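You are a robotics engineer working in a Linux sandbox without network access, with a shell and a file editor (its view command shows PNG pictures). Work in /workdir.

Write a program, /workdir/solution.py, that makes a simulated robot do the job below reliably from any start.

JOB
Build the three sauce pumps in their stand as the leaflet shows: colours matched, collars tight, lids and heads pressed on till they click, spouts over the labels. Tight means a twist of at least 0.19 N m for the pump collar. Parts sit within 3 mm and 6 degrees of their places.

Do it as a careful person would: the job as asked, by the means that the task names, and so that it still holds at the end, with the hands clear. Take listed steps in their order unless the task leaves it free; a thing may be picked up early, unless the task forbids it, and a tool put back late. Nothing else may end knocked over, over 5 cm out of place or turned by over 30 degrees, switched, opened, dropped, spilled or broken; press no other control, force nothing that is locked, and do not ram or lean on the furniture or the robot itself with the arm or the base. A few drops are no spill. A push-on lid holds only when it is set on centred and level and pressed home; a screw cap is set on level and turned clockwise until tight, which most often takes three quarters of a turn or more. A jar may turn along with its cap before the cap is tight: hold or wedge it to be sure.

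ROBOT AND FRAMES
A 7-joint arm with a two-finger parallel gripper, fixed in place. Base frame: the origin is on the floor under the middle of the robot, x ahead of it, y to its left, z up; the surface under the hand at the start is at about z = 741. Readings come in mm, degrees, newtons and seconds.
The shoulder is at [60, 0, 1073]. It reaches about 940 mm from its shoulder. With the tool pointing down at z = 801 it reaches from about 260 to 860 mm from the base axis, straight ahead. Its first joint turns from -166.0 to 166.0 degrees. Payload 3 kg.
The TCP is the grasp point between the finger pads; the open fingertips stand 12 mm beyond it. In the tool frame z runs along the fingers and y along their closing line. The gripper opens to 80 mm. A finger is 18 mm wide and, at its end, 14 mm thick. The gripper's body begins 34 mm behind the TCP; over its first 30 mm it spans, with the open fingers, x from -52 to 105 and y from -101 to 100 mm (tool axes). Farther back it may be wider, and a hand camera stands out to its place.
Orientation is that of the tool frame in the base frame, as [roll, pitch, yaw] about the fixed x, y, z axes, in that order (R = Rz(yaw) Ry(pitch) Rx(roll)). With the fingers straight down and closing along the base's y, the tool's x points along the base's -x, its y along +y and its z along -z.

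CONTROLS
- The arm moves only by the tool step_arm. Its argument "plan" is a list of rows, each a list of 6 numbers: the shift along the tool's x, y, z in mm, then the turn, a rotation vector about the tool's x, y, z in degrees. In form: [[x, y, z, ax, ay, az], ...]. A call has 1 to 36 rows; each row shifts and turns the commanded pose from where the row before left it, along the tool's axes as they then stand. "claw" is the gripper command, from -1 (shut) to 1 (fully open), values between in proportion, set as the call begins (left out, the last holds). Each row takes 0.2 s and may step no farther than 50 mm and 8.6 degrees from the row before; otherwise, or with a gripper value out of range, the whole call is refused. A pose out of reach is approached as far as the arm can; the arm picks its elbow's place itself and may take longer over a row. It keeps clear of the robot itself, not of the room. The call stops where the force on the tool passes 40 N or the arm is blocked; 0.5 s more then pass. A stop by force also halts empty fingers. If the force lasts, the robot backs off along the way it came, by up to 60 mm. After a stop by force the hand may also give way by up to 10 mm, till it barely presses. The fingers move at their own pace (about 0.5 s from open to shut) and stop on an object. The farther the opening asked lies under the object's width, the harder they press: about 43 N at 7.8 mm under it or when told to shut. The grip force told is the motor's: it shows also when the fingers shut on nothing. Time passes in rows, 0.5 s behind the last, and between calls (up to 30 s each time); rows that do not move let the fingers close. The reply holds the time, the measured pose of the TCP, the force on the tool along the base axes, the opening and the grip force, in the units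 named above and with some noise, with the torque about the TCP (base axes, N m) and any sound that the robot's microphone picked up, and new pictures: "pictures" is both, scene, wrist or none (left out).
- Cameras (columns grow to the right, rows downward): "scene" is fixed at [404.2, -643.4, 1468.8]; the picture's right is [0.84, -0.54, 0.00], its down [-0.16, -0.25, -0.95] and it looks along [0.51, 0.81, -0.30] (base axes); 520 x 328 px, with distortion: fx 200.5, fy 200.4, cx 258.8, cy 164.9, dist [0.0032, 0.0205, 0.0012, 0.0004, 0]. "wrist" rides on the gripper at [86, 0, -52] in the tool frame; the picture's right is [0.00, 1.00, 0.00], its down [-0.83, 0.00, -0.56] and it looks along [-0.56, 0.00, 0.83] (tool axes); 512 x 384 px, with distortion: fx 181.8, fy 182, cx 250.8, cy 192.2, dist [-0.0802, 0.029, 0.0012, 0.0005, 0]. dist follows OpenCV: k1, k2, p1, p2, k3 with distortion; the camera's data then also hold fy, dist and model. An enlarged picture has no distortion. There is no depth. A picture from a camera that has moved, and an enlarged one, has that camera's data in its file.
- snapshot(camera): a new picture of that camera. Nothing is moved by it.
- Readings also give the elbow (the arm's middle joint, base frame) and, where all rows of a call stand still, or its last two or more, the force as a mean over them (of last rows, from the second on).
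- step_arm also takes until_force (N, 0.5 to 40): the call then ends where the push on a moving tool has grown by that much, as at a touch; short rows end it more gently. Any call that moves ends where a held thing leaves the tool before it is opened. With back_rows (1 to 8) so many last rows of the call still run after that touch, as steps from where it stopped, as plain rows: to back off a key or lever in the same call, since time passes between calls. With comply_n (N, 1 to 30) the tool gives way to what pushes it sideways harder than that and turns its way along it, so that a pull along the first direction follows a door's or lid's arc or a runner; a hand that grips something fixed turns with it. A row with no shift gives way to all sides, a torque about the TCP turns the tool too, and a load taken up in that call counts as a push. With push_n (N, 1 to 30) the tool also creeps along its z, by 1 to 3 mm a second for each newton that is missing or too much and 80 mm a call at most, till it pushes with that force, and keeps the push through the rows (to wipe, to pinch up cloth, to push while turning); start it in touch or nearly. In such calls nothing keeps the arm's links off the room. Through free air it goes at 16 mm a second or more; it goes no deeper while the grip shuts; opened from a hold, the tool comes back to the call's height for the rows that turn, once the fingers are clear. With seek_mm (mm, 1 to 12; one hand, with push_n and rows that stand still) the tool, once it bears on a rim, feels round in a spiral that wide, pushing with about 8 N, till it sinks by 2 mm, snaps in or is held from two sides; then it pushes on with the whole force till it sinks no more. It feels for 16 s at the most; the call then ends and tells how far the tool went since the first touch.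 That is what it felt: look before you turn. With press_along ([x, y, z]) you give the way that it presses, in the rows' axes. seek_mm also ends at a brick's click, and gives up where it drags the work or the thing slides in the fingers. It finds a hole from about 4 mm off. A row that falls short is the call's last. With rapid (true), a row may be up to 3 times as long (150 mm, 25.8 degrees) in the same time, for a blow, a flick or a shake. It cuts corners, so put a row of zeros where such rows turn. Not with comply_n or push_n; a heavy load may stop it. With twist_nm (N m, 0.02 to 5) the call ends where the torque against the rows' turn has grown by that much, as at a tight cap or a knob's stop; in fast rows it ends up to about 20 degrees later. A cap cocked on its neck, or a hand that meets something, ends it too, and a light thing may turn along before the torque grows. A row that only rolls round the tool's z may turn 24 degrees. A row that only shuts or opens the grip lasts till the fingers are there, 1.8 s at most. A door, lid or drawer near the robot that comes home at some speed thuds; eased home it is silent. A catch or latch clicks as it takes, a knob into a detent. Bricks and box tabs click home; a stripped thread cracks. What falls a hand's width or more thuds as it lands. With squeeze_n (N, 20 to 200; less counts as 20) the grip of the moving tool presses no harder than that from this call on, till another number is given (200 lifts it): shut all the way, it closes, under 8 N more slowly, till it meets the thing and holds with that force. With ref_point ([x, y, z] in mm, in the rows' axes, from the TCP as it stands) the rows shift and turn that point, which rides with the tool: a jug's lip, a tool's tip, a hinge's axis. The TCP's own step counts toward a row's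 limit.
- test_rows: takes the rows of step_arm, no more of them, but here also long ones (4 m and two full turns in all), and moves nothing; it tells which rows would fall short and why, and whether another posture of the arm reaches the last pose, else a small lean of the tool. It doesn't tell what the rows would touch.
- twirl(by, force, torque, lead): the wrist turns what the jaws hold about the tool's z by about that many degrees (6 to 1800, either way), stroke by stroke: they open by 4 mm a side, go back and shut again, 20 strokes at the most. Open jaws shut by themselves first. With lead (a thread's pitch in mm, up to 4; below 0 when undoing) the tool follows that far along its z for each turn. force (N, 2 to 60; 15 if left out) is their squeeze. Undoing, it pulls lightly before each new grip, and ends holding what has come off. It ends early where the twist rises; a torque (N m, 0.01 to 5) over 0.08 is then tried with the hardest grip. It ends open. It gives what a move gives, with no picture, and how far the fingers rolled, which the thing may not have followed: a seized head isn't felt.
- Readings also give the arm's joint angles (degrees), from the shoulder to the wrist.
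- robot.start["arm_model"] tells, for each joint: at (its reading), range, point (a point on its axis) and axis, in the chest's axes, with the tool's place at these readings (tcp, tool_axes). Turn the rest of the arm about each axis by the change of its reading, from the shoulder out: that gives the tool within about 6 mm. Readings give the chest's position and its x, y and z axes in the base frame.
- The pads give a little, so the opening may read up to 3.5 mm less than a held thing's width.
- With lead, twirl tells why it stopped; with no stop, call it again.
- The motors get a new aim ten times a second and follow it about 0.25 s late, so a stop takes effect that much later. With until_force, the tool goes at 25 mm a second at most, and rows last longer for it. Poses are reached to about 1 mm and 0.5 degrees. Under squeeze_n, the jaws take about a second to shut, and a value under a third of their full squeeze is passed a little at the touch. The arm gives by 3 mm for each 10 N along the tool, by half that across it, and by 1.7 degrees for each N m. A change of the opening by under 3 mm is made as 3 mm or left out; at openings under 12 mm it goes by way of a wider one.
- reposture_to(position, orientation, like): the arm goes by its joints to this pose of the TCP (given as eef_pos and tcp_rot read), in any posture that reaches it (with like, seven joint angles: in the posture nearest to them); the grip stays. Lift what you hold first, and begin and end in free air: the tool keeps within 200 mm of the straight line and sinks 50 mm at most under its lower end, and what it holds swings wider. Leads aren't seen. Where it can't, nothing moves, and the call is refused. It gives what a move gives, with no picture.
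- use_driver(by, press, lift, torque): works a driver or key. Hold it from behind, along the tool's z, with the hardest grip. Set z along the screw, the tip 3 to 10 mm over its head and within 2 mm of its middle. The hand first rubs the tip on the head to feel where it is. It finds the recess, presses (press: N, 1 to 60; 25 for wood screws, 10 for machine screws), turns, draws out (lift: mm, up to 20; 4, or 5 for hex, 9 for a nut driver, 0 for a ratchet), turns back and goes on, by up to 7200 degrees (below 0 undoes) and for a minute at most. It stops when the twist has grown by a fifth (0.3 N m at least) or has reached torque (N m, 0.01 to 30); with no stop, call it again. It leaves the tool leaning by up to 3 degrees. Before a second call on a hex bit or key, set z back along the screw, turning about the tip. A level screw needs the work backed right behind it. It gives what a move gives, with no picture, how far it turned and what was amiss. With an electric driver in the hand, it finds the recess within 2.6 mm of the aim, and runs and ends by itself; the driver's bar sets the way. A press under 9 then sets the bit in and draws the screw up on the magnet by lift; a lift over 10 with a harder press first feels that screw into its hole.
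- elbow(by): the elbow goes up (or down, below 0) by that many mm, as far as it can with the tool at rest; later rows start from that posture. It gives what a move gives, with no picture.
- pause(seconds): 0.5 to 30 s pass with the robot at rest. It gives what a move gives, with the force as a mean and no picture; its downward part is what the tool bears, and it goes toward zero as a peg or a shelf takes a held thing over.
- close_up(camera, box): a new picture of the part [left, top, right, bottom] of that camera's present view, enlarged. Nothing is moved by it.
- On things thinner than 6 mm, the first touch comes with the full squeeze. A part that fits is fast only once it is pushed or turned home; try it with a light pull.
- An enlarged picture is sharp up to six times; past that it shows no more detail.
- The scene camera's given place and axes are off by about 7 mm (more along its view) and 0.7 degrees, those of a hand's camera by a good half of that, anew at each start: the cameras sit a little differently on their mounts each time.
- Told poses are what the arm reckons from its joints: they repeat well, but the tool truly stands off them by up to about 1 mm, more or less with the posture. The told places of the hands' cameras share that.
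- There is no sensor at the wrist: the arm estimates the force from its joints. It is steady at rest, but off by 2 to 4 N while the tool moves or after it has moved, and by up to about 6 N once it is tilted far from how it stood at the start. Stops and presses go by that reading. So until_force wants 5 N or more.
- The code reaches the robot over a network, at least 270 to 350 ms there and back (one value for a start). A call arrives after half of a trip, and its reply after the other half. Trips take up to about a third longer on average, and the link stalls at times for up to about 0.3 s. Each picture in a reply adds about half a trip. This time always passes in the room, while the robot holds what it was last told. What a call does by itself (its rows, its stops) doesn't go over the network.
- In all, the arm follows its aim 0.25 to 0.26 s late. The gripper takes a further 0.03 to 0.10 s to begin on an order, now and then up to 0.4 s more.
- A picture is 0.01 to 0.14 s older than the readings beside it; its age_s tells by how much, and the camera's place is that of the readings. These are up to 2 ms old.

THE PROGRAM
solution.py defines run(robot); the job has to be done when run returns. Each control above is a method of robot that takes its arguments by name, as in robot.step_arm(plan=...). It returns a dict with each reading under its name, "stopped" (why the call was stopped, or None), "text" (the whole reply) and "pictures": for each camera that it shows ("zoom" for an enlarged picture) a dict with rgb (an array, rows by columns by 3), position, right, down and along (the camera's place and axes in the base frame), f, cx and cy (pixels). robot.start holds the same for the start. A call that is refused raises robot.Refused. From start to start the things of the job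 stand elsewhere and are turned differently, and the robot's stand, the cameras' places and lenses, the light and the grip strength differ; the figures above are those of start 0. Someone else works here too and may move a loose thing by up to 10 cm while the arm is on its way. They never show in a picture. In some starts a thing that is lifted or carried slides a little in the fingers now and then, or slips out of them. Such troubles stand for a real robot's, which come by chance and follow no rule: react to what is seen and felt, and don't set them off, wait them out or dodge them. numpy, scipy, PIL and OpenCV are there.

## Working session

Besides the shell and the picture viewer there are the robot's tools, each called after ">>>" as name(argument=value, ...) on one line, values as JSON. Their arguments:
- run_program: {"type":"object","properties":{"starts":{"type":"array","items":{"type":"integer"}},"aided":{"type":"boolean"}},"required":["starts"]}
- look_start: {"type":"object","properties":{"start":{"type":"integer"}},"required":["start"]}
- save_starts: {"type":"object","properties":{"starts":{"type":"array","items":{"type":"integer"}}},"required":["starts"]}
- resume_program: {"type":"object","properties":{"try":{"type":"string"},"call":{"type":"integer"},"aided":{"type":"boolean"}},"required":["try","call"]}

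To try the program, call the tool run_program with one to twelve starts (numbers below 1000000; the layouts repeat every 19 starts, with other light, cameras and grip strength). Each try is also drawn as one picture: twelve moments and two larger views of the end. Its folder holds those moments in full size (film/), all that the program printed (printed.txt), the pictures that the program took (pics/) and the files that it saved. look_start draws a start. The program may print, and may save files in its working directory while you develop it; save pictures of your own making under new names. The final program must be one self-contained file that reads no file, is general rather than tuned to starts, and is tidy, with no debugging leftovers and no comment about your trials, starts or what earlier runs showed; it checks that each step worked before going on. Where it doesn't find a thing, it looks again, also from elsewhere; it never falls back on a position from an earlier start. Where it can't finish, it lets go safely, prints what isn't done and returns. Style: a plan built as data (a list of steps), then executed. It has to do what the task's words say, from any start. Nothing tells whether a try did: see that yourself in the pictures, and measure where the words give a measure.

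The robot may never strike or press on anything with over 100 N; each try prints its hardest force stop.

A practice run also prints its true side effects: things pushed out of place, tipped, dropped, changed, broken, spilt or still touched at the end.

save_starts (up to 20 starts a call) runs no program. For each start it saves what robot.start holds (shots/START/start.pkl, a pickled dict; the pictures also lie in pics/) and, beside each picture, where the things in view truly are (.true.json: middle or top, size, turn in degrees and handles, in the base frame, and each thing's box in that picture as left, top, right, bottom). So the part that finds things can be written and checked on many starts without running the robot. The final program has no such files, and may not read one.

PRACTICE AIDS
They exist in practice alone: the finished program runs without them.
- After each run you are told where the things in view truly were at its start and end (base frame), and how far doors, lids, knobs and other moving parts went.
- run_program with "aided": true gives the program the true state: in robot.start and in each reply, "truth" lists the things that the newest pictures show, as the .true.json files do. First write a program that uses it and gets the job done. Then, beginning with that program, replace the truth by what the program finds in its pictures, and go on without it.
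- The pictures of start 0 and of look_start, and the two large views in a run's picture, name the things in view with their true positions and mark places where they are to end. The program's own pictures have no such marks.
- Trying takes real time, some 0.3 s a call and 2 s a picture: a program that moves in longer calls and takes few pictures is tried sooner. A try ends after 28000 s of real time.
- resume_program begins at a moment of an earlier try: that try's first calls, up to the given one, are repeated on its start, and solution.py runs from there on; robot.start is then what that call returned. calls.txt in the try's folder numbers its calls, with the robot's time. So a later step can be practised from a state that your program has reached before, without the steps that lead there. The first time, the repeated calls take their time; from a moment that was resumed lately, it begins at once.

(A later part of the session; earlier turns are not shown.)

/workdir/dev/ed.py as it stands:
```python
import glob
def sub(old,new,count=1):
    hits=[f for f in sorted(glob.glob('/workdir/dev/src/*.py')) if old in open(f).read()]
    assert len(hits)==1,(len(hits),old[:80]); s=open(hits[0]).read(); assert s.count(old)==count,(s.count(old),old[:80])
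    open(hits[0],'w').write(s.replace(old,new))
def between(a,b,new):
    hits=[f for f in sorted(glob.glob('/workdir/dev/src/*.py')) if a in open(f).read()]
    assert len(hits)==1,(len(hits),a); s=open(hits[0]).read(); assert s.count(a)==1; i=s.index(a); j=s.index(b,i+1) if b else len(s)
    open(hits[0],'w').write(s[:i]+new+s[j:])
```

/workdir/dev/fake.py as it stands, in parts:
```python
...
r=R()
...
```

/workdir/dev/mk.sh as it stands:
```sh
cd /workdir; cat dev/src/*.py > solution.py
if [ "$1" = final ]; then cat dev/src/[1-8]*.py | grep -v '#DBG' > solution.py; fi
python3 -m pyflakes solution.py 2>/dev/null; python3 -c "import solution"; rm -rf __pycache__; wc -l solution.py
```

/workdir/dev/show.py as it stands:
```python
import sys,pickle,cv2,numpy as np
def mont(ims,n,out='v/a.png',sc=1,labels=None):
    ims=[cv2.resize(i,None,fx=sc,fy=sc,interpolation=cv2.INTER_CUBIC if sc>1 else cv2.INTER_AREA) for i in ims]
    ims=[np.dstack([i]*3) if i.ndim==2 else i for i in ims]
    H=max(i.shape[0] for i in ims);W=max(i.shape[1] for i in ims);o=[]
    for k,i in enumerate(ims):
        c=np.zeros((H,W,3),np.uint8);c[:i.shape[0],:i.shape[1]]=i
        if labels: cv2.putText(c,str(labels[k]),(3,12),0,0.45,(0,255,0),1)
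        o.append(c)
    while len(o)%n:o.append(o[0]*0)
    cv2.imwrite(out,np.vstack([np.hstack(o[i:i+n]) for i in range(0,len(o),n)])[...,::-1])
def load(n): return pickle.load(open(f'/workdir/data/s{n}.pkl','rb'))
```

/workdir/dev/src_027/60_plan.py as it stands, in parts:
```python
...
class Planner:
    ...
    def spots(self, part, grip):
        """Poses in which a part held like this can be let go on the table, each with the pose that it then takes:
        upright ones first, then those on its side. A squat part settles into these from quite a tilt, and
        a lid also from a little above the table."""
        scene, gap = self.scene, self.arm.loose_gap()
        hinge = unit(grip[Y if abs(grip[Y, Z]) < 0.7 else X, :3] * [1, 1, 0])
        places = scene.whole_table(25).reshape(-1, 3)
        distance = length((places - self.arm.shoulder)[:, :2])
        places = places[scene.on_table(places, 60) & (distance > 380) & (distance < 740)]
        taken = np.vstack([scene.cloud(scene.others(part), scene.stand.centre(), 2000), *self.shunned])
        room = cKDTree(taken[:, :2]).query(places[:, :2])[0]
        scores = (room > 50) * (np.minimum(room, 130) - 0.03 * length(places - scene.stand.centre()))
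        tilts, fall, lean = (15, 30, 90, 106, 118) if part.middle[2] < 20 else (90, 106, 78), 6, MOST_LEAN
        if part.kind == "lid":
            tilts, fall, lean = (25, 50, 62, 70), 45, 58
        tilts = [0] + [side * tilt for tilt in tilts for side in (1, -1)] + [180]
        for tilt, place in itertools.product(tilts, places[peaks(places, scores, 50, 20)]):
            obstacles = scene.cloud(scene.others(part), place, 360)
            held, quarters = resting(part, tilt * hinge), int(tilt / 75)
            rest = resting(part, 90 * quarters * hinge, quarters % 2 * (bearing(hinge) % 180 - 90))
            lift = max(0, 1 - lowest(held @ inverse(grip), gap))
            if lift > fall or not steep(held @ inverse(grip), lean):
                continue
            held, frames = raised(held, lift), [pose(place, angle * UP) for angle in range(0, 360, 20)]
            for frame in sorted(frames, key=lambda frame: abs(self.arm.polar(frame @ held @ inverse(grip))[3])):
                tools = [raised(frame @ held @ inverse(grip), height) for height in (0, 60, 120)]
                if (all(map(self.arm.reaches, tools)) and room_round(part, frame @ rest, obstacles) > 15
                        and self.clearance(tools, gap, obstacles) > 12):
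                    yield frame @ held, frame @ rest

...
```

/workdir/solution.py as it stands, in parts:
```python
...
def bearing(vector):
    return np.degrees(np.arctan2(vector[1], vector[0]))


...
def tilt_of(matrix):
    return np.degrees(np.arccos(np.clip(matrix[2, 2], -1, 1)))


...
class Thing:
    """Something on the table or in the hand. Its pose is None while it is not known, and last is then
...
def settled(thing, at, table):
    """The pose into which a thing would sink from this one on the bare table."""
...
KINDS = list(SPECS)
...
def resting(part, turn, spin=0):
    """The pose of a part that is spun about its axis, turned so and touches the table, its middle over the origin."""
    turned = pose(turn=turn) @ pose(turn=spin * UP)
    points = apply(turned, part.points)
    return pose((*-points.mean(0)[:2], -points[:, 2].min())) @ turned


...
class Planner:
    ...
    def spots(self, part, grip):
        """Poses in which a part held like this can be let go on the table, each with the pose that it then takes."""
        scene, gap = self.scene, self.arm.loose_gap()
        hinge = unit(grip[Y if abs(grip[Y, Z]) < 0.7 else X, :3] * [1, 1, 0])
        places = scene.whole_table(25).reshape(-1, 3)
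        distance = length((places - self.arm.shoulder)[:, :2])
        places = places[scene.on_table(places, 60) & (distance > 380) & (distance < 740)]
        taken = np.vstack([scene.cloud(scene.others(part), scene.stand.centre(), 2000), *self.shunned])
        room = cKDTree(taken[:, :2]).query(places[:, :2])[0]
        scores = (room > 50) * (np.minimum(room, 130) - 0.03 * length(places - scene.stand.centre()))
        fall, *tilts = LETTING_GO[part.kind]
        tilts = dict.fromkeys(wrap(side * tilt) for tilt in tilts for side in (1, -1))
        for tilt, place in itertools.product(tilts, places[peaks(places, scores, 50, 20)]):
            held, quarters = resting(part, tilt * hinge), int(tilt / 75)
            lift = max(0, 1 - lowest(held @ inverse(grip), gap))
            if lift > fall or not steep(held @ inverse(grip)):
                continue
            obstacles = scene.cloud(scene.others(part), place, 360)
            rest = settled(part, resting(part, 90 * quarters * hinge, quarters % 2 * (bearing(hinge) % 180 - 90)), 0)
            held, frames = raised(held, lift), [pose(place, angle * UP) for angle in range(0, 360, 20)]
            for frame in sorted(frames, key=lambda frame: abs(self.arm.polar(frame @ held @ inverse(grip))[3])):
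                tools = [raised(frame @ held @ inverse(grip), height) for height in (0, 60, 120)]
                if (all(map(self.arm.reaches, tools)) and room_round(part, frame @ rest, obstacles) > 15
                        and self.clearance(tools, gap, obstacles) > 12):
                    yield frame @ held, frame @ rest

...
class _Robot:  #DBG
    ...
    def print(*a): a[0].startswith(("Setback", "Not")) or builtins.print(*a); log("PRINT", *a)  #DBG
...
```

View /workdir/v/a.png

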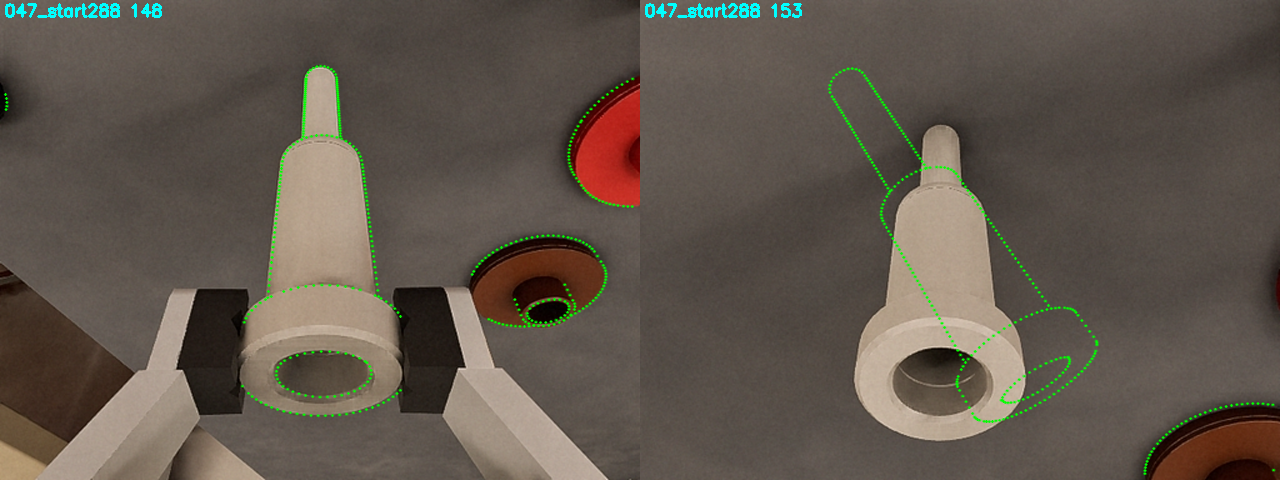

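```bash
cd /workdir/dev; cat > q.py <<'E'
from off import *
for k in KINDS:
    t=Thing(k,'tomato'); r=resting(t,(0,0,0)); print(k,tilt_of(settled(t,r,0)),r[:3,3])
E
python q.py; cat > p.py <<'E'
from ed import *
sub('''            rest = settled(part, resting(part, 90 * quarters * hinge, quarters % 2 * (bearing(hinge) % 180 - 90)), 0)
''','''            rest = resting(part, 90 * quarters * hinge, quarters % 2 * (bearing(hinge) % 180 - 90))
            rest = settled(part, rest, 0) if quarters else rest
''')
E
python p.py; echo 5 15 | xargs -n1 -P2 sh -c 'python fake.py $0 | tail -2'; sh mk.sh final; awk 'length>120' ../solution.py; grep -n "DBG\|log(\|snap(\|open(" ../solution.py; sed -n '/^GRID/,+6p' ../solution.py; tail -22 ../solution.py; cp ../solution.py final_a.py
```

```text
jar 0.0 [0. 0. 0.]
lid 0.0 [-0.  0.  0.]
barrel 33.94112549695428 [-0.  0.  0.]
plunger 33.94112549695428 [-0. -0.  0.]
collar 0.0 [0. 0. 0.]
head 10.000000000000012 [-0.   17.68  0.  ]
The three pumps are built.
1819 447
The three pumps are built.
1836 446
2109 solution.py
GRID = 2.0

# Qualities of a fit.
FAIR, SURE, CLEAR, CERTAIN = 0.35, 0.45, 0.62, 0.8


def roundness(views, grid, rims):
            if builder.arm.held and not attempt(builder, builder.set_aside, builder.arm.held, step.sauce):
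                return needed(left)
    return needed(left)


def run(robot):
    builder = Builder(robot)
    if not attempt(builder, builder.scout.survey):
        print("Not done: no pump is built, as the stand wasn't found.")
        return
    undone = make_plan(builder.planner)
    for _ in range(2):
        undone = execute(builder, undone)
    if builder.arm.held:
        attempt(builder, builder.set_down, 300)
    builder.recover()
    for step in undone:
        print(f"Not done: {step.action} of the {step.sauce} {step.part.kind}")
    if not undone:
        print("The three pumps are built.")
```

>>> run_program(starts=[410,411,412,413,414,415,416,417,418,419])

```text
start 410: the program ran to its end; ended at 1004 s after 602 calls; force stops 0; side effects: none; picture: runs/048_start410/film.png
truly, at the start (base frame, mm): sauce stand middle [486.0, 496.0, 756.0], turned -41.0 degrees; tomato jar middle [205.0, 834.0, 780.0], turned -25.0 degrees; pump barrel middle [124.0, 660.0, 789.0], turned 71.0 degrees; pump plunger middle [455.0, 259.0, 785.0], turned -36.0 degrees; mustard jar middle [18.0, 666.0, 780.0], turned -128.0 degrees; pump barrel middle [204.0, 610.0, 789.0], turned 126.0 degrees; pump plunger middle [504.0, 224.0, 785.0], turned -36.0 degrees; barbecue jar middle [276.0, 663.0, 780.0], turned -145.0 degrees; pump barrel middle [345.0, 727.0, 789.0], turned 0.0 degrees; pump plunger middle [553.0, 189.0, 785.0], turned -36.0 degrees; tomato jar lid middle [658.0, 237.0, 745.0], turned -40.0 degrees; pump collar middle [281.0, 523.0, 745.0], turned 46.0 degrees; tomato pump head middle [461.0, 370.0, 743.0], turned -131.0 degrees; mustard jar lid middle [745.0, 378.0, 745.0], turned -66.0 degrees; pump collar middle [341.0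, 416.0, 745.0], turned 126.0 degrees; mustard pump head middle [340.0, 311.0, 743.0], turned -91.0 degrees
truly, at the end (base frame, mm): sauce stand middle [487.0, 497.0, 756.0], turned -41.0 degrees; tomato jar middle [404.0, 571.0, 786.0], turned 179.0 degrees; pump barrel middle [570.0, 425.0, 805.0], turned -153.0 degrees; pump plunger middle [569.0, 425.0, 851.0], turned 127.0 degrees; mustard jar middle [487.0, 498.0, 786.0], turned -33.0 degrees; pump plunger middle [487.0, 498.0, 851.0], turned 172.0 degrees; barbecue jar middle [569.0, 425.0, 786.0], turned 6.0 degrees; pump plunger middle [404.0, 571.0, 851.0], turned 172.0 degrees; tomato jar lid middle [404.0, 571.0, 840.0], turned 177.0 degrees; pump collar middle [404.0, 571.0, 853.0], turned -148.0 degrees; tomato pump head middle [388.0, 553.0, 898.0], turned -41.0 degrees; mustard jar lid middle [487.0, 498.0, 840.0], turned 130.0 degrees; pump collar middle [487.0, 498.0, 853.0], turned -40.0 degrees; mustard pump head middle [471.0, 481.0, 898.0], turned -44.0 degrees; barbecue jar lid middle [569.0, 425.0, 840.0], turned -63.0 degrees; pump collar middle [569.0, 425.0, 853.0], turned -20.0 degrees
The three pumps are built.

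start 411: the program ran to its end; ended at 974 s after 594 calls; force stops 1, the hardest at 40 N; side effects: none; picture: runs/048_start411/film.png
truly, at the start (base frame, mm): sauce stand middle [517.0, 463.0, 756.0], turned -36.0 degrees; tomato jar middle [119.0, 647.0, 780.0], turned -18.0 degrees; pump barrel middle [294.0, 686.0, 789.0], turned -114.0 degrees; pump plunger middle [553.0, 225.0, 785.0], turned -37.0 degrees; mustard jar middle [255.0, 599.0, 780.0], turned -37.0 degrees; pump barrel middle [96.0, 465.0, 789.0], turned -165.0 degrees; pump plunger middle [601.0, 188.0, 785.0], turned -37.0 degrees; barbecue jar middle [472.0, 672.0, 780.0], turned -47.0 degrees; pump barrel middle [344.0, 757.0, 789.0], turned 18.0 degrees; pump plunger middle [649.0, 152.0, 785.0], turned -37.0 degrees; tomato jar lid middle [692.0, 267.0, 745.0], turned -177.0 degrees; pump collar middle [460.0, 342.0, 745.0], turned -138.0 degrees; tomato pump head middle [356.0, 394.0, 744.0], turned 33.0 degrees; mustard jar lid middle [813.0, 345.0, 745.0], turned 114.0 degrees; pump collar middle [304.0, 491.0, 745.0], turned 59.0 degrees; mustard pump head middle [625.0, 549.0, 744.0], turned 86.0 degrees
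truly, at the end (base frame, mm): sauce stand middle [518.0, 464.0, 756.0], turned -36.0 degrees; tomato jar middle [429.0, 530.0, 786.0], turned 138.0 degrees; pump barrel middle [607.0, 400.0, 805.0], turned 26.0 degrees; pump plunger middle [607.0, 400.0, 851.0], turned 132.0 degrees; mustard jar middle [517.0, 465.0, 786.0], turned 67.0 degrees; pump plunger middle [517.0, 465.0, 851.0], turned 145.0 degrees; barbecue jar middle [607.0, 400.0, 786.0], turned 105.0 degrees; pump plunger middle [429.0, 530.0, 851.0], turned 177.0 degrees; tomato jar lid middle [429.0, 530.0, 840.0], turned -32.0 degrees; pump collar middle [607.0, 400.0, 853.0], turned 7.0 degrees; tomato pump head middle [415.0, 511.0, 898.0], turned -37.0 degrees; mustard jar lid middle [517.0, 465.0, 840.0], turned -53.0 degrees; pump collar middle [429.0, 530.0, 853.0], turned -173.0 degrees; mustard pump head middle [503.0, 446.0, 898.0], turned -37.0 degrees; barbecue jar lid middle [607.0, 400.0, 840.0], turned -52.0 degrees; pump collar middle [517.0, 465.0, 853.0], turned 48.0 degrees
The three pumps are built.

start 412: the program ran to its end; ended at 1423 s after 703 calls; force stops 0; side effects: none; picture: runs/048_start412/film.png
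truly, at the start (base frame, mm): sauce stand middle [516.0, 563.0, 761.0], turned 125.0 degrees; tomato jar middle [106.0, 733.0, 785.0], turned -39.0 degrees; pump barrel middle [295.0, 580.0, 794.0], turned 66.0 degrees; pump plunger middle [482.0, 219.0, 790.0], turned -50.0 degrees; mustard jar middle [224.0, 648.0, 785.0], turned -54.0 degrees; pump barrel middle [343.0, 543.0, 794.0], turned -12.0 degrees; pump plunger middle [521.0, 173.0, 790.0], turned -50.0 degrees; barbecue jar middle [346.0, 766.0, 785.0], turned -107.0 degrees; pump barrel middle [87.0, 519.0, 794.0], turned 173.0 degrees; pump plunger middle [560.0, 128.0, 790.0], turned -50.0 degrees; tomato jar lid middle [650.0, 84.0, 750.0], turned 132.0 degrees; pump collar middle [386.0, 314.0, 750.0], turned 68.0 degrees; tomato pump head middle [505.0, 342.0, 748.0], turned 39.0 degrees; mustard jar lid middle [697.0, 357.0, 750.0], turned 87.0 degrees; pump collar middle [384.0, 458.0, 750.0], turned 161.0 degrees; mustard pump head middle [773.0, 181.0, 748.0], turned -6.0 degrees
truly, at the end (base frame, mm): sauce stand middle [516.0, 563.0, 761.0], turned 125.0 degrees; tomato jar middle [580.0, 475.0, 791.0], turned 100.0 degrees; pump plunger middle [482.0, 219.0, 790.0], turned -50.0 degrees; mustard jar middle [516.0, 564.0, 791.0], turned 94.0 degrees; pump barrel middle [343.0, 543.0, 794.0], turned -12.0 degrees; pump plunger middle [516.0, 564.0, 856.0], turned 179.0 degrees; barbecue jar middle [410.0, 866.0, 775.0], turned -21.0 degrees; tomato jar lid middle [580.0, 475.0, 845.0], turned -15.0 degrees; pump collar middle [580.0, 475.0, 858.0], turned -106.0 degrees; tomato pump head middle [599.0, 488.0, 903.0], turned 125.0 degrees; mustard jar lid middle [516.0, 564.0, 845.0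], turned -37.0 degrees; pump collar middle [384.0, 458.0, 750.0], turned 161.0 degrees; mustard pump head middle [535.0, 578.0, 902.0], turned 126.0 degrees; barbecue jar lid middle [622.0, 221.0, 750.0], turned -39.0 degrees; pump collar middle [516.0, 564.0, 858.0], turned 171.0 degrees; barbecue pump head middle [316.0, 356.0, 748.0], turned 174.0 degrees
Setback: stopped in row 4: the held thing left the tool; the commanded pose is now the measured one
Setback: stopped in row 6: the held thing left the tool; the commanded pose is now the measured one
Setback: there is no room to grip the barbecue jar
Setback: there is no room to grip the barbecue jar
Setback: there is no room to grip the barbecue jar
Setback: there is no room to grip the barbecue jar
Setback: there is no room to grip the barbecue jar
Setback: there is no room to grip the barbecue jar
Setback: there is no room to grip the barbecue jar
Setback: there is no room to grip the barbecue jar
Setback: there is no room to grip the barbecue jar
Setback: there is no room to grip the barbecue jar
Setback: there is no room to grip the barbecue jar
Setback: there is no room to grip the barbecue jar
Setback: there is no room to grip the barbecue jar
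Setback: there is no room to grip the barbecue jar
Setback: there is no room to grip the barbecue jar
Setback: there is no room to grip the barbecue jar
Setback: there is no room to grip the barbecue jar
Setback: there is no room to grip the barbecue jar
Setback: there is no room to grip the barbecue jar
Setback: there is no room to grip the barbecue jar
Setback: there is no room to grip the barbecue jar
Setback: there is no room to grip the barbecue jar
Setback: there is no room to grip the barbecue jar
Not done: install of the barbecue jar
Not done: install of the barbecue lid
Not done: install of the barbecue barrel
Not done: install of the barbecue plunger
Not done: install of the barbecue collar
Not done: tighten of the barbecue collar
Not done: install of the barbecue head
Not done: aim_spout of the barbecue head

start 413: the program ran to its end; ended at 977 s after 610 calls; force stops 0; side effects: none; picture: runs/048_start413/film.png
truly, at the start (base frame, mm): sauce stand middle [602.0, 110.0, 768.0], turned -87.0 degrees; tomato jar middle [588.0, 564.0, 792.0], turned -144.0 degrees; pump barrel middle [458.0, 490.0, 801.0], turned -103.0 degrees; pump plunger middle [439.0, -76.0, 797.0], turned -84.0 degrees; mustard jar middle [446.0, 584.0, 792.0], turned 42.0 degrees; pump barrel middle [331.0, 345.0, 801.0], turned -46.0 degrees; pump plunger middle [445.0, -136.0, 797.0], turned -84.0 degrees; barbecue jar middle [595.0, 381.0, 792.0], turned -12.0 degrees; pump barrel middle [752.0, 360.0, 801.0], turned 114.0 degrees; pump plunger middle [452.0, -196.0, 797.0], turned -84.0 degrees; tomato jar lid middle [457.0, -353.0, 757.0], turned -173.0 degrees; pump collar middle [749.0, 93.0, 757.0], turned -3.0 degrees; tomato pump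 head middle [478.0, 153.0, 756.0], turned -125.0 degrees; mustard jar lid middle [638.0, -168.0, 757.0], turned 172.0 degrees; pump collar middle [745.0, 181.0, 757.0], turned 111.0 degrees; mustard pump head middle [381.0, -173.0, 756.0], turned 5.0 degrees
truly, at the end (base frame, mm): sauce stand middle [603.0, 110.0, 768.0], turned -87.0 degrees; tomato jar middle [597.0, 221.0, 798.0], turned -5.0 degrees; pump plunger middle [609.0, 1.0, 863.0], turned 98.0 degrees; mustard jar middle [604.0, 111.0, 798.0], turned -152.0 degrees; pump barrel middle [610.0, 1.0, 817.0], turned 63.0 degrees; pump plunger middle [605.0, 111.0, 863.0], turned 165.0 degrees; barbecue jar middle [610.0, 1.0, 798.0], turned 86.0 degrees; pump plunger middle [597.0, 221.0, 863.0], turned 137.0 degrees; tomato jar lid middle [597.0, 221.0, 852.0], turned 55.0 degrees; pump collar middle [597.0, 221.0, 865.0], turned 33.0 degrees; tomato pump head middle [574.0, 219.0, 911.0], turned -85.0 degrees; mustard jar lid middle [604.0, 111.0, 852.0], turned 37.0 degrees; pump collar middle [604.0, 111.0, 865.0], turned 161.0 degrees; mustard pump head middle [581.0, 109.0, 910.0], turned -85.0 degrees; barbecue jar lid middle [610.0, 1.0, 852.0], turned 62.0 degrees; pump collar middle [610.0, 1.0, 865.0], turned 61.0 degrees
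The three pumps are built.

start 414: the program ran to its end; ended at 998 s after 612 calls; force stops 0; side effects: none; picture: runs/048_start414/film.png
truly, at the start (base frame, mm): sauce stand middle [532.0, 488.0, 756.0], turned -48.0 degrees; tomato jar middle [396.0, 844.0, 780.0], turned 63.0 degrees; pump barrel middle [309.0, 549.0, 789.0], turned 46.0 degrees; pump plunger middle [465.0, 196.0, 785.0], turned -35.0 degrees; mustard jar middle [270.0, 699.0, 780.0], turned -76.0 degrees; pump barrel middle [126.0, 723.0, 789.0], turned 115.0 degrees; pump plunger middle [515.0, 161.0, 785.0], turned -35.0 degrees; barbecue jar middle [569.0, 628.0, 780.0], turned 145.0 degrees; pump barrel middle [298.0, 611.0, 789.0], turned 132.0 degrees; pump plunger middle [564.0, 127.0, 785.0], turned -35.0 degrees; tomato jar lid middle [665.0, 173.0, 745.0], turned -37.0 degrees; pump collar middle [406.0, 464.0, 745.0], turned -71.0 degrees; tomato pump head middle [317.0, 352.0, 743.0], turned -140.0 degrees; mustard jar lid middle [692.0, 318.0, 745.0], turned 129.0 degrees; pump collar middle [470.0, 326.0, 745.0], turned -87.0 degrees; mustard pump head middle [589.0, 259.0, 743.0], turned -129.0 degrees
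truly, at the end (base frame, mm): sauce stand middle [533.0, 488.0, 756.0], turned -48.0 degrees; tomato jar middle [459.0, 571.0, 786.0], turned -77.0 degrees; pump barrel middle [607.0, 408.0, 805.0], turned 179.0 degrees; mustard jar middle [533.0, 490.0, 786.0], turned 62.0 degrees; pump plunger middle [533.0, 489.0, 851.0], turned 166.0 degrees; barbecue jar middle [607.0, 407.0, 786.0], turned -34.0 degrees; pump plunger middle [459.0, 571.0, 851.0], turned 174.0 degrees; tomato jar lid middle [459.0, 571.0, 840.0], turned -176.0 degrees; pump collar middle [459.0, 571.0, 853.0], turned 115.0 degrees; tomato pump head middle [441.0, 556.0, 898.0], turned -49.0 degrees; mustard jar lid middle [533.0, 490.0, 840.0], turned -138.0 degrees; pump collar middle [607.0, 407.0, 853.0], turned 41.0 degrees; mustard pump head middle [516.0, 474.0, 898.0], turned -48.0 degrees; barbecue jar lid middle [607.0, 407.0, 840.0], turned -117.0 degrees; pump collar middle [533.0, 490.0, 853.0], turned -151.0 degrees; barbecue pump head middle [590.0, 392.0, 898.0], turned -48.0 degrees
Setback: the barbecue head needs a new grip
The three pumps are built.

start 415: the program ran to its end; ended at 931 s after 558 calls; force stops 0; side effects: none; picture: runs/048_start415/film.png
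truly, at the start (base frame, mm): sauce stand middle [479.0, 500.0, 765.0], turned -50.0 degrees; tomato jar middle [238.0, 849.0, 789.0], turned -60.0 degrees; pump barrel middle [347.0, 751.0, 798.0], turned -152.0 degrees; pump plunger middle [436.0, 180.0, 794.0], turned -30.0 degrees; mustard jar middle [22.0, 713.0, 789.0], turned -23.0 degrees; pump barrel middle [231.0, 412.0, 798.0], turned -179.0 degrees; pump plunger middle [488.0, 150.0, 794.0], turned -30.0 degrees; barbecue jar middle [263.0, 697.0, 789.0], turned -150.0 degrees; pump barrel middle [137.0, 755.0, 798.0], turned -89.0 degrees; pump plunger middle [540.0, 120.0, 794.0], turned -30.0 degrees; tomato jar lid middle [607.0, 231.0, 754.0], turned -50.0 degrees; pump collar middle [604.0, 554.0, 754.0], turned 27.0 degrees; tomato pump head middle [280.0, 366.0, 753.0], turned -51.0 degrees; mustard jar lid middle [711.0, 340.0, 754.0], turned -38.0 degrees; pump collar middle [551.0, 628.0, 754.0], turned -18.0 degrees; mustard pump head middle [341.0, 319.0, 753.0], turned -169.0 degrees
truly, at the end (base frame, mm): sauce stand middle [480.0, 500.0, 765.0], turned -50.0 degrees; tomato jar middle [409.0, 585.0, 795.0], turned -169.0 degrees; mustard jar middle [480.0, 501.0, 795.0], turned 100.0 degrees; pump plunger middle [480.0, 501.0, 860.0], turned 179.0 degrees; barbecue jar middle [552.0, 418.0, 795.0], turned -7.0 degrees; pump barrel middle [553.0, 418.0, 814.0], turned 40.0 degrees; pump plunger middle [409.0, 585.0, 860.0], turned -98.0 degrees; tomato jar lid middle [409.0, 585.0, 849.0], turned -116.0 degrees; pump collar middle [480.0, 501.0, 862.0], turned 49.0 degrees; tomato pump head middle [392.0, 570.0, 907.0], turned -49.0 degrees; mustard jar lid middle [480.0, 501.0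, 849.0], turned 158.0 degrees; pump collar middle [409.0, 585.0, 862.0], turned -87.0 degrees; mustard pump head middle [462.0, 486.0, 907.0], turned -50.0 degrees; barbecue jar lid middle [552.0, 418.0, 849.0], turned -62.0 degrees; pump collar middle [552.0, 418.0, 862.0], turned -55.0 degrees; barbecue pump head middle [535.0, 402.0, 907.0], turned -49.0 degrees
The three pumps are built.

start 416: the program ran to its end; ended at 967 s after 593 calls; force stops 0; side effects: none; picture: runs/048_start416/film.png
truly, at the start (base frame, mm): sauce stand middle [356.0, 464.0, 771.0], turned -40.0 degrees; tomato jar middle [15.0, 659.0, 795.0], turned 32.0 degrees; pump barrel middle [133.0, 529.0, 804.0], turned 42.0 degrees; pump plunger middle [373.0, 178.0, 800.0], turned -39.0 degrees; mustard jar middle [144.0, 636.0, 795.0], turned -41.0 degrees; pump barrel middle [171.0, 355.0, 804.0], turned 114.0 degrees; pump plunger middle [420.0, 140.0, 800.0], turned -39.0 degrees; barbecue jar middle [226.0, 730.0, 795.0], turned 161.0 degrees; pump barrel middle [426.0, 262.0, 804.0], turned 150.0 degrees; pump plunger middle [466.0, 103.0, 800.0], turned -39.0 degrees; tomato jar lid middle [536.0, 213.0, 760.0], turned -37.0 degrees; pump collar middle [237.0, 266.0, 760.0], turned 23.0 degrees; tomato pump head middle [245.0, 403.0, 759.0], turned 135.0 degrees; mustard jar lid middle [694.0, 426.0, 760.0], turned 74.0 degrees; pump collar middle [523.0, 325.0, 760.0], turned -133.0 degrees; mustard pump head middle [287.0, 155.0, 759.0], turned 36.0 degrees
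truly, at the end (base frame, mm): sauce stand middle [357.0, 465.0, 771.0], turned -40.0 degrees; tomato jar middle [272.0, 537.0, 801.0], turned 179.0 degrees; pump plunger middle [440.0, 395.0, 866.0], turned 135.0 degrees; mustard jar middle [357.0, 466.0, 801.0], turned 166.0 degrees; pump plunger middle [357.0, 466.0, 866.0], turned -167.0 degrees; barbecue jar middle [440.0, 394.0, 801.0], turned -94.0 degrees; pump plunger middle [272.0, 536.0, 866.0], turned -172.0 degrees; tomato jar lid middle [272.0, 537.0, 855.0], turned -180.0 degrees; pump collar middle [272.0, 537.0, 868.0], turned -152.0 degrees; tomato pump head middle [257.0, 518.0, 913.0], turned -40.0 degrees; mustard jar lid middle [357.0, 466.0, 855.0], turned -81.0 degrees; pump collar middle [357.0, 466.0, 868.0], turned 11.0 degrees; mustard pump head middle [342.0, 448.0, 914.0], turned -39.0 degrees; barbecue jar lid middle [440.0, 394.0, 855.0], turned 138.0 degrees; pump collar middle [440.0, 394.0, 868.0], turned -104.0 degrees; barbecue pump head middle [425.0, 377.0, 914.0], turned -41.0 degrees
The three pumps are built.

start 417: the program ran to its end; ended at 1001 s after 607 calls; force stops 0; side effects: none; picture: runs/048_start417/film.png
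truly, at the start (base frame, mm): sauce stand middle [672.0, 104.0, 772.0], turned -80.0 degrees; tomato jar middle [733.0, 522.0, 796.0], turned -50.0 degrees; pump barrel middle [452.0, 501.0, 805.0], turned 146.0 degrees; pump plunger middle [484.0, -52.0, 801.0], turned -80.0 degrees; mustard jar middle [583.0, 337.0, 796.0], turned 166.0 degrees; pump barrel middle [574.0, 483.0, 805.0], turned -120.0 degrees; pump plunger middle [495.0, -111.0, 801.0], turned -80.0 degrees; barbecue jar middle [773.0, 342.0, 796.0], turned -97.0 degrees; pump barrel middle [388.0, 508.0, 805.0], turned 119.0 degrees; pump plunger middle [506.0, -170.0, 801.0], turned -80.0 degrees; tomato jar lid middle [642.0, -265.0, 761.0], turned -160.0 degrees; pump collar middle [463.0, 189.0, 761.0], turned -104.0 degrees; tomato pump head middle [817.0, 111.0, 760.0], turned -13.0 degrees; mustard jar lid middle [845.0, -75.0, 761.0], turned 107.0 degrees; pump collar middle [668.0, -153.0, 761.0], turned -53.0 degrees; mustard pump head middle [463.0, 50.0, 760.0], turned 126.0 degrees
truly, at the end (base frame, mm): sauce stand middle [673.0, 104.0, 772.0], turned -80.0 degrees; tomato jar middle [654.0, 213.0, 802.0], turned 170.0 degrees; pump plunger middle [692.0, -3.0, 867.0], turned 84.0 degrees; mustard jar middle [674.0, 104.0, 802.0], turned -84.0 degrees; pump plunger middle [674.0, 105.0, 867.0], turned 110.0 degrees; barbecue jar middle [693.0, -3.0, 802.0], turned 18.0 degrees; pump plunger middle [653.0, 212.0, 867.0], turned 132.0 degrees; tomato jar lid middle [654.0, 213.0, 856.0], turned 46.0 degrees; pump collar middle [693.0, -3.0, 869.0], turned 30.0 degrees; tomato pump head middle [630.0, 208.0, 914.0], turned -79.0 degrees; mustard jar lid middle [674.0, 104.0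, 856.0], turned -68.0 degrees; pump collar middle [674.0, 104.0, 869.0], turned 139.0 degrees; mustard pump head middle [651.0, 100.0, 914.0], turned -80.0 degrees; barbecue jar lid middle [693.0, -3.0, 856.0], turned -148.0 degrees; pump collar middle [654.0, 213.0, 869.0], turned -130.0 degrees; barbecue pump head middle [670.0, -8.0, 915.0], turned -78.0 degrees
Setback: stopped in row 10: the held thing left the tool; the commanded pose is now the measured one
The three pumps are built.

start 418: the program ran to its end; ended at 981 s after 585 calls; force stops 0; side effects: none; picture: runs/048_start418/film.png
truly, at the start (base frame, mm): sauce stand middle [507.0, 514.0, 766.0], turned -50.0 degrees; tomato jar middle [84.0, 757.0, 790.0], turned 56.0 degrees; pump barrel middle [54.0, 562.0, 799.0], turned 150.0 degrees; pump plunger middle [392.0, 244.0, 795.0], turned -37.0 degrees; mustard jar middle [314.0, 806.0, 790.0], turned 168.0 degrees; pump barrel middle [174.0, 633.0, 799.0], turned 91.0 degrees; pump plunger middle [440.0, 208.0, 795.0], turned -37.0 degrees; barbecue jar middle [229.0, 702.0, 790.0], turned -146.0 degrees; pump barrel middle [216.0, 369.0, 799.0], turned 142.0 degrees; pump plunger middle [489.0, 172.0, 795.0], turned -37.0 degrees; tomato jar lid middle [658.0, 62.0, 755.0], turned 112.0 degrees; pump collar middle [343.0, 688.0, 755.0], turned -16.0 degrees; tomato pump head middle [498.0, 323.0, 753.0], turned -58.0 degrees; mustard jar lid middle [639.0, 216.0, 755.0], turned 149.0 degrees; pump collar middle [374.0, 444.0, 755.0], turned 47.0 degrees; mustard pump head middle [731.0, 293.0, 753.0], turned 92.0 degrees
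truly, at the end (base frame, mm): sauce stand middle [507.0, 515.0, 766.0], turned -50.0 degrees; tomato jar middle [436.0, 600.0, 796.0], turned -171.0 degrees; pump barrel middle [579.0, 432.0, 815.0], turned -95.0 degrees; mustard jar middle [508.0, 516.0, 796.0], turned 8.0 degrees; pump plunger middle [508.0, 515.0, 861.0], turned 168.0 degrees; barbecue jar middle [578.0, 431.0, 796.0], turned -14.0 degrees; pump plunger middle [436.0, 600.0, 861.0], turned 174.0 degrees; tomato jar lid middle [436.0, 600.0, 850.0], turned -27.0 degrees; pump collar middle [508.0, 516.0, 863.0], turned 171.0 degrees; tomato pump head middle [418.0, 585.0, 908.0], turned -50.0 degrees; mustard jar lid middle [508.0, 516.0, 850.0], turned -10.0 degrees; pump collar middle [578.0, 431.0, 863.0], turned -140.0 degrees; mustard pump head middle [490.0, 500.0, 907.0], turned -50.0 degrees; barbecue jar lid middle [578.0, 431.0, 850.0], turned 59.0 degrees; pump collar middle [436.0, 600.0, 863.0], turned 40.0 degrees; barbecue pump head middle [561.0, 417.0, 908.0], turned -51.0 degrees
The three pumps are built.

start 419: the program ran to its end; ended at 1215 s after 687 calls; force stops 1, the hardest at 40 N; side effects: none; picture: runs/048_start419/film.png
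truly, at the start (base frame, mm): sauce stand middle [541.0, 507.0, 765.0], turned -63.0 degrees; tomato jar middle [310.0, 833.0, 789.0], turned -9.0 degrees; pump barrel middle [182.0, 429.0, 799.0], turned 12.0 degrees; pump plunger middle [521.0, 186.0, 794.0], turned -57.0 degrees; mustard jar middle [260.0, 593.0, 789.0], turned -42.0 degrees; pump barrel middle [354.0, 340.0, 799.0], turned -35.0 degrees; pump plunger middle [554.0, 135.0, 794.0], turned -57.0 degrees; barbecue jar middle [166.0, 652.0, 789.0], turned -178.0 degrees; pump barrel middle [385.0, 696.0, 799.0], turned 57.0 degrees; pump plunger middle [587.0, 85.0, 794.0], turned -57.0 degrees; tomato jar lid middle [689.0, 24.0, 754.0], turned 150.0 degrees; pump collar middle [383.0, 413.0, 754.0], turned -48.0 degrees; tomato pump head middle [419.0, 272.0, 753.0], turned 56.0 degrees; mustard jar lid middle [725.0, 297.0, 754.0], turned -38.0 degrees; pump collar middle [615.0, 230.0, 754.0], turned -145.0 degrees; mustard pump head middle [320.0, 502.0, 753.0], turned -127.0 degrees
truly, at the end (base frame, mm): sauce stand middle [541.0, 508.0, 765.0], turned -63.0 degrees; tomato jar middle [491.0, 607.0, 795.0], turned -146.0 degrees; pump barrel middle [592.0, 412.0, 814.0], turned 157.0 degrees; mustard jar middle [542.0, 509.0, 795.0], turned 93.0 degrees; pump plunger middle [542.0, 510.0, 860.0], turned 162.0 degrees; barbecue jar middle [592.0, 412.0, 795.0], turned -177.0 degrees; pump plunger middle [491.0, 606.0, 860.0], turned 141.0 degrees; tomato jar lid middle [491.0, 607.0, 849.0], turned 11.0 degrees; pump collar middle [491.0, 607.0, 862.0], turned 117.0 degrees; tomato pump head middle [470.0, 596.0, 908.0], turned -62.0 degrees; mustard jar lid middle [542.0, 509.0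, 849.0], turned 172.0 degrees; pump collar middle [542.0, 509.0, 862.0], turned 88.0 degrees; mustard pump head middle [521.0, 499.0, 907.0], turned -64.0 degrees; barbecue jar lid middle [592.0, 412.0, 849.0], turned -50.0 degrees; pump collar middle [592.0, 412.0, 862.0], turned 157.0 degrees; barbecue pump head middle [571.0, 401.0, 908.0], turned -64.0 degrees
Setback: stopped in row 7: the held thing left the tool; the commanded pose is now the measured one
Setback: the barbecue jar needs a new grip
Setback: stopped in row 4: the held thing left the tool; the commanded pose is now the measured one
Setback: stopped in row 3: the held thing left the tool; the commanded pose is now the measured one
The three pumps are built.
```

```bash
cd /workdir && cmp solution.py dev/final_a.py && echo same && wc -l solution.py && grep -n -i -E "DBG|truth|open\(|pickle|start [0-9]|earlier run|trial" solution.py | head; cat runs/048_start412/printed.txt; ls runs/048_start412 runs/048_start412/film; tail -n 5 runs/048_start412/calls.txt
```

```text
same
2109 solution.py
689:    trial, rated = copy.copy(thing), []
692:            trial.pose = pose(shift) @ thing.pose
693:            rated.append((fit(trial, [view], freedom, others, reach), trial.pose))
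823:        trial, others, rated = copy.copy(thing), self.others(thing), []
825:        for trial.pose in guesses:
826:            quality = match(trial, views, freedom or free_on_table(trial), others, reach)
827:            rated.append((quality * self.credit(thing, trial.pose), trial.pose))
1588:            others, trial = scene.others(thing), copy.copy(thing)
1593:            if match(trial, [view], free_on_table(thing), others) < FAIR:
1611:        trial, verdicts = copy.copy(part), []
Setback: stopped in row 4: the held thing left the tool; the commanded pose is now the measured one
Setback: stopped in row 6: the held thing left the tool; the commanded pose is now the measured one
Setback: there is no room to grip the barbecue jar
Setback: there is no room to grip the barbecue jar
Setback: there is no room to grip the barbecue jar
Setback: there is no room to grip the barbecue jar
Setback: there is no room to grip the barbecue jar
Setback: there is no room to grip the barbecue jar
Setback: there is no room to grip the barbecue jar
Setback: there is no room to grip the barbecue jar
Setback: there is no room to grip the barbecue jar
Setback: there is no room to grip the barbecue jar
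Setback: there is no room to grip the barbecue jar
Setback: there is no room to grip the barbecue jar
Setback: there is no room to grip the barbecue jar
Setback: there is no room to grip the barbecue jar
Setback: there is no room to grip the barbecue jar
Setback: there is no room to grip the barbecue jar
Setback: there is no room to grip the barbecue jar
Setback: there is no room to grip the barbecue jar
Setback: there is no room to grip the barbecue jar
Setback: there is no room to grip the barbecue jar
Setback: there is no room to grip the barbecue jar
Setback: there is no room to grip the barbecue jar
Setback: there is no room to grip the barbecue jar
Not done: install of the barbecue jar
Not done: install of the barbecue lid
Not done: install of the barbecue barrel
Not done: install of the barbecue plunger
Not done: install of the barbecue collar
Not done: tighten of the barbecue collar
Not done: install of the barbecue head
Not done: aim_spout of the barbecue head
runs/048_start412:
calls.txt
film
film.png
pics
printed.txt
solution.py

runs/048_start412/film:
00_0s.png
01_48s.png
02_86s.png
03_137s.png
04_193s.png
05_304s.png
06_488s.png
07_676s.png
08_927s.png
09_1091s.png
10_1276s.png
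11_1423s.png
699 1415.7 s snapshot
700 1417.1 s close_up
701 1418.4 s close_up
702 1422.0 s step_arm
703 1423.2 s step_arm
```

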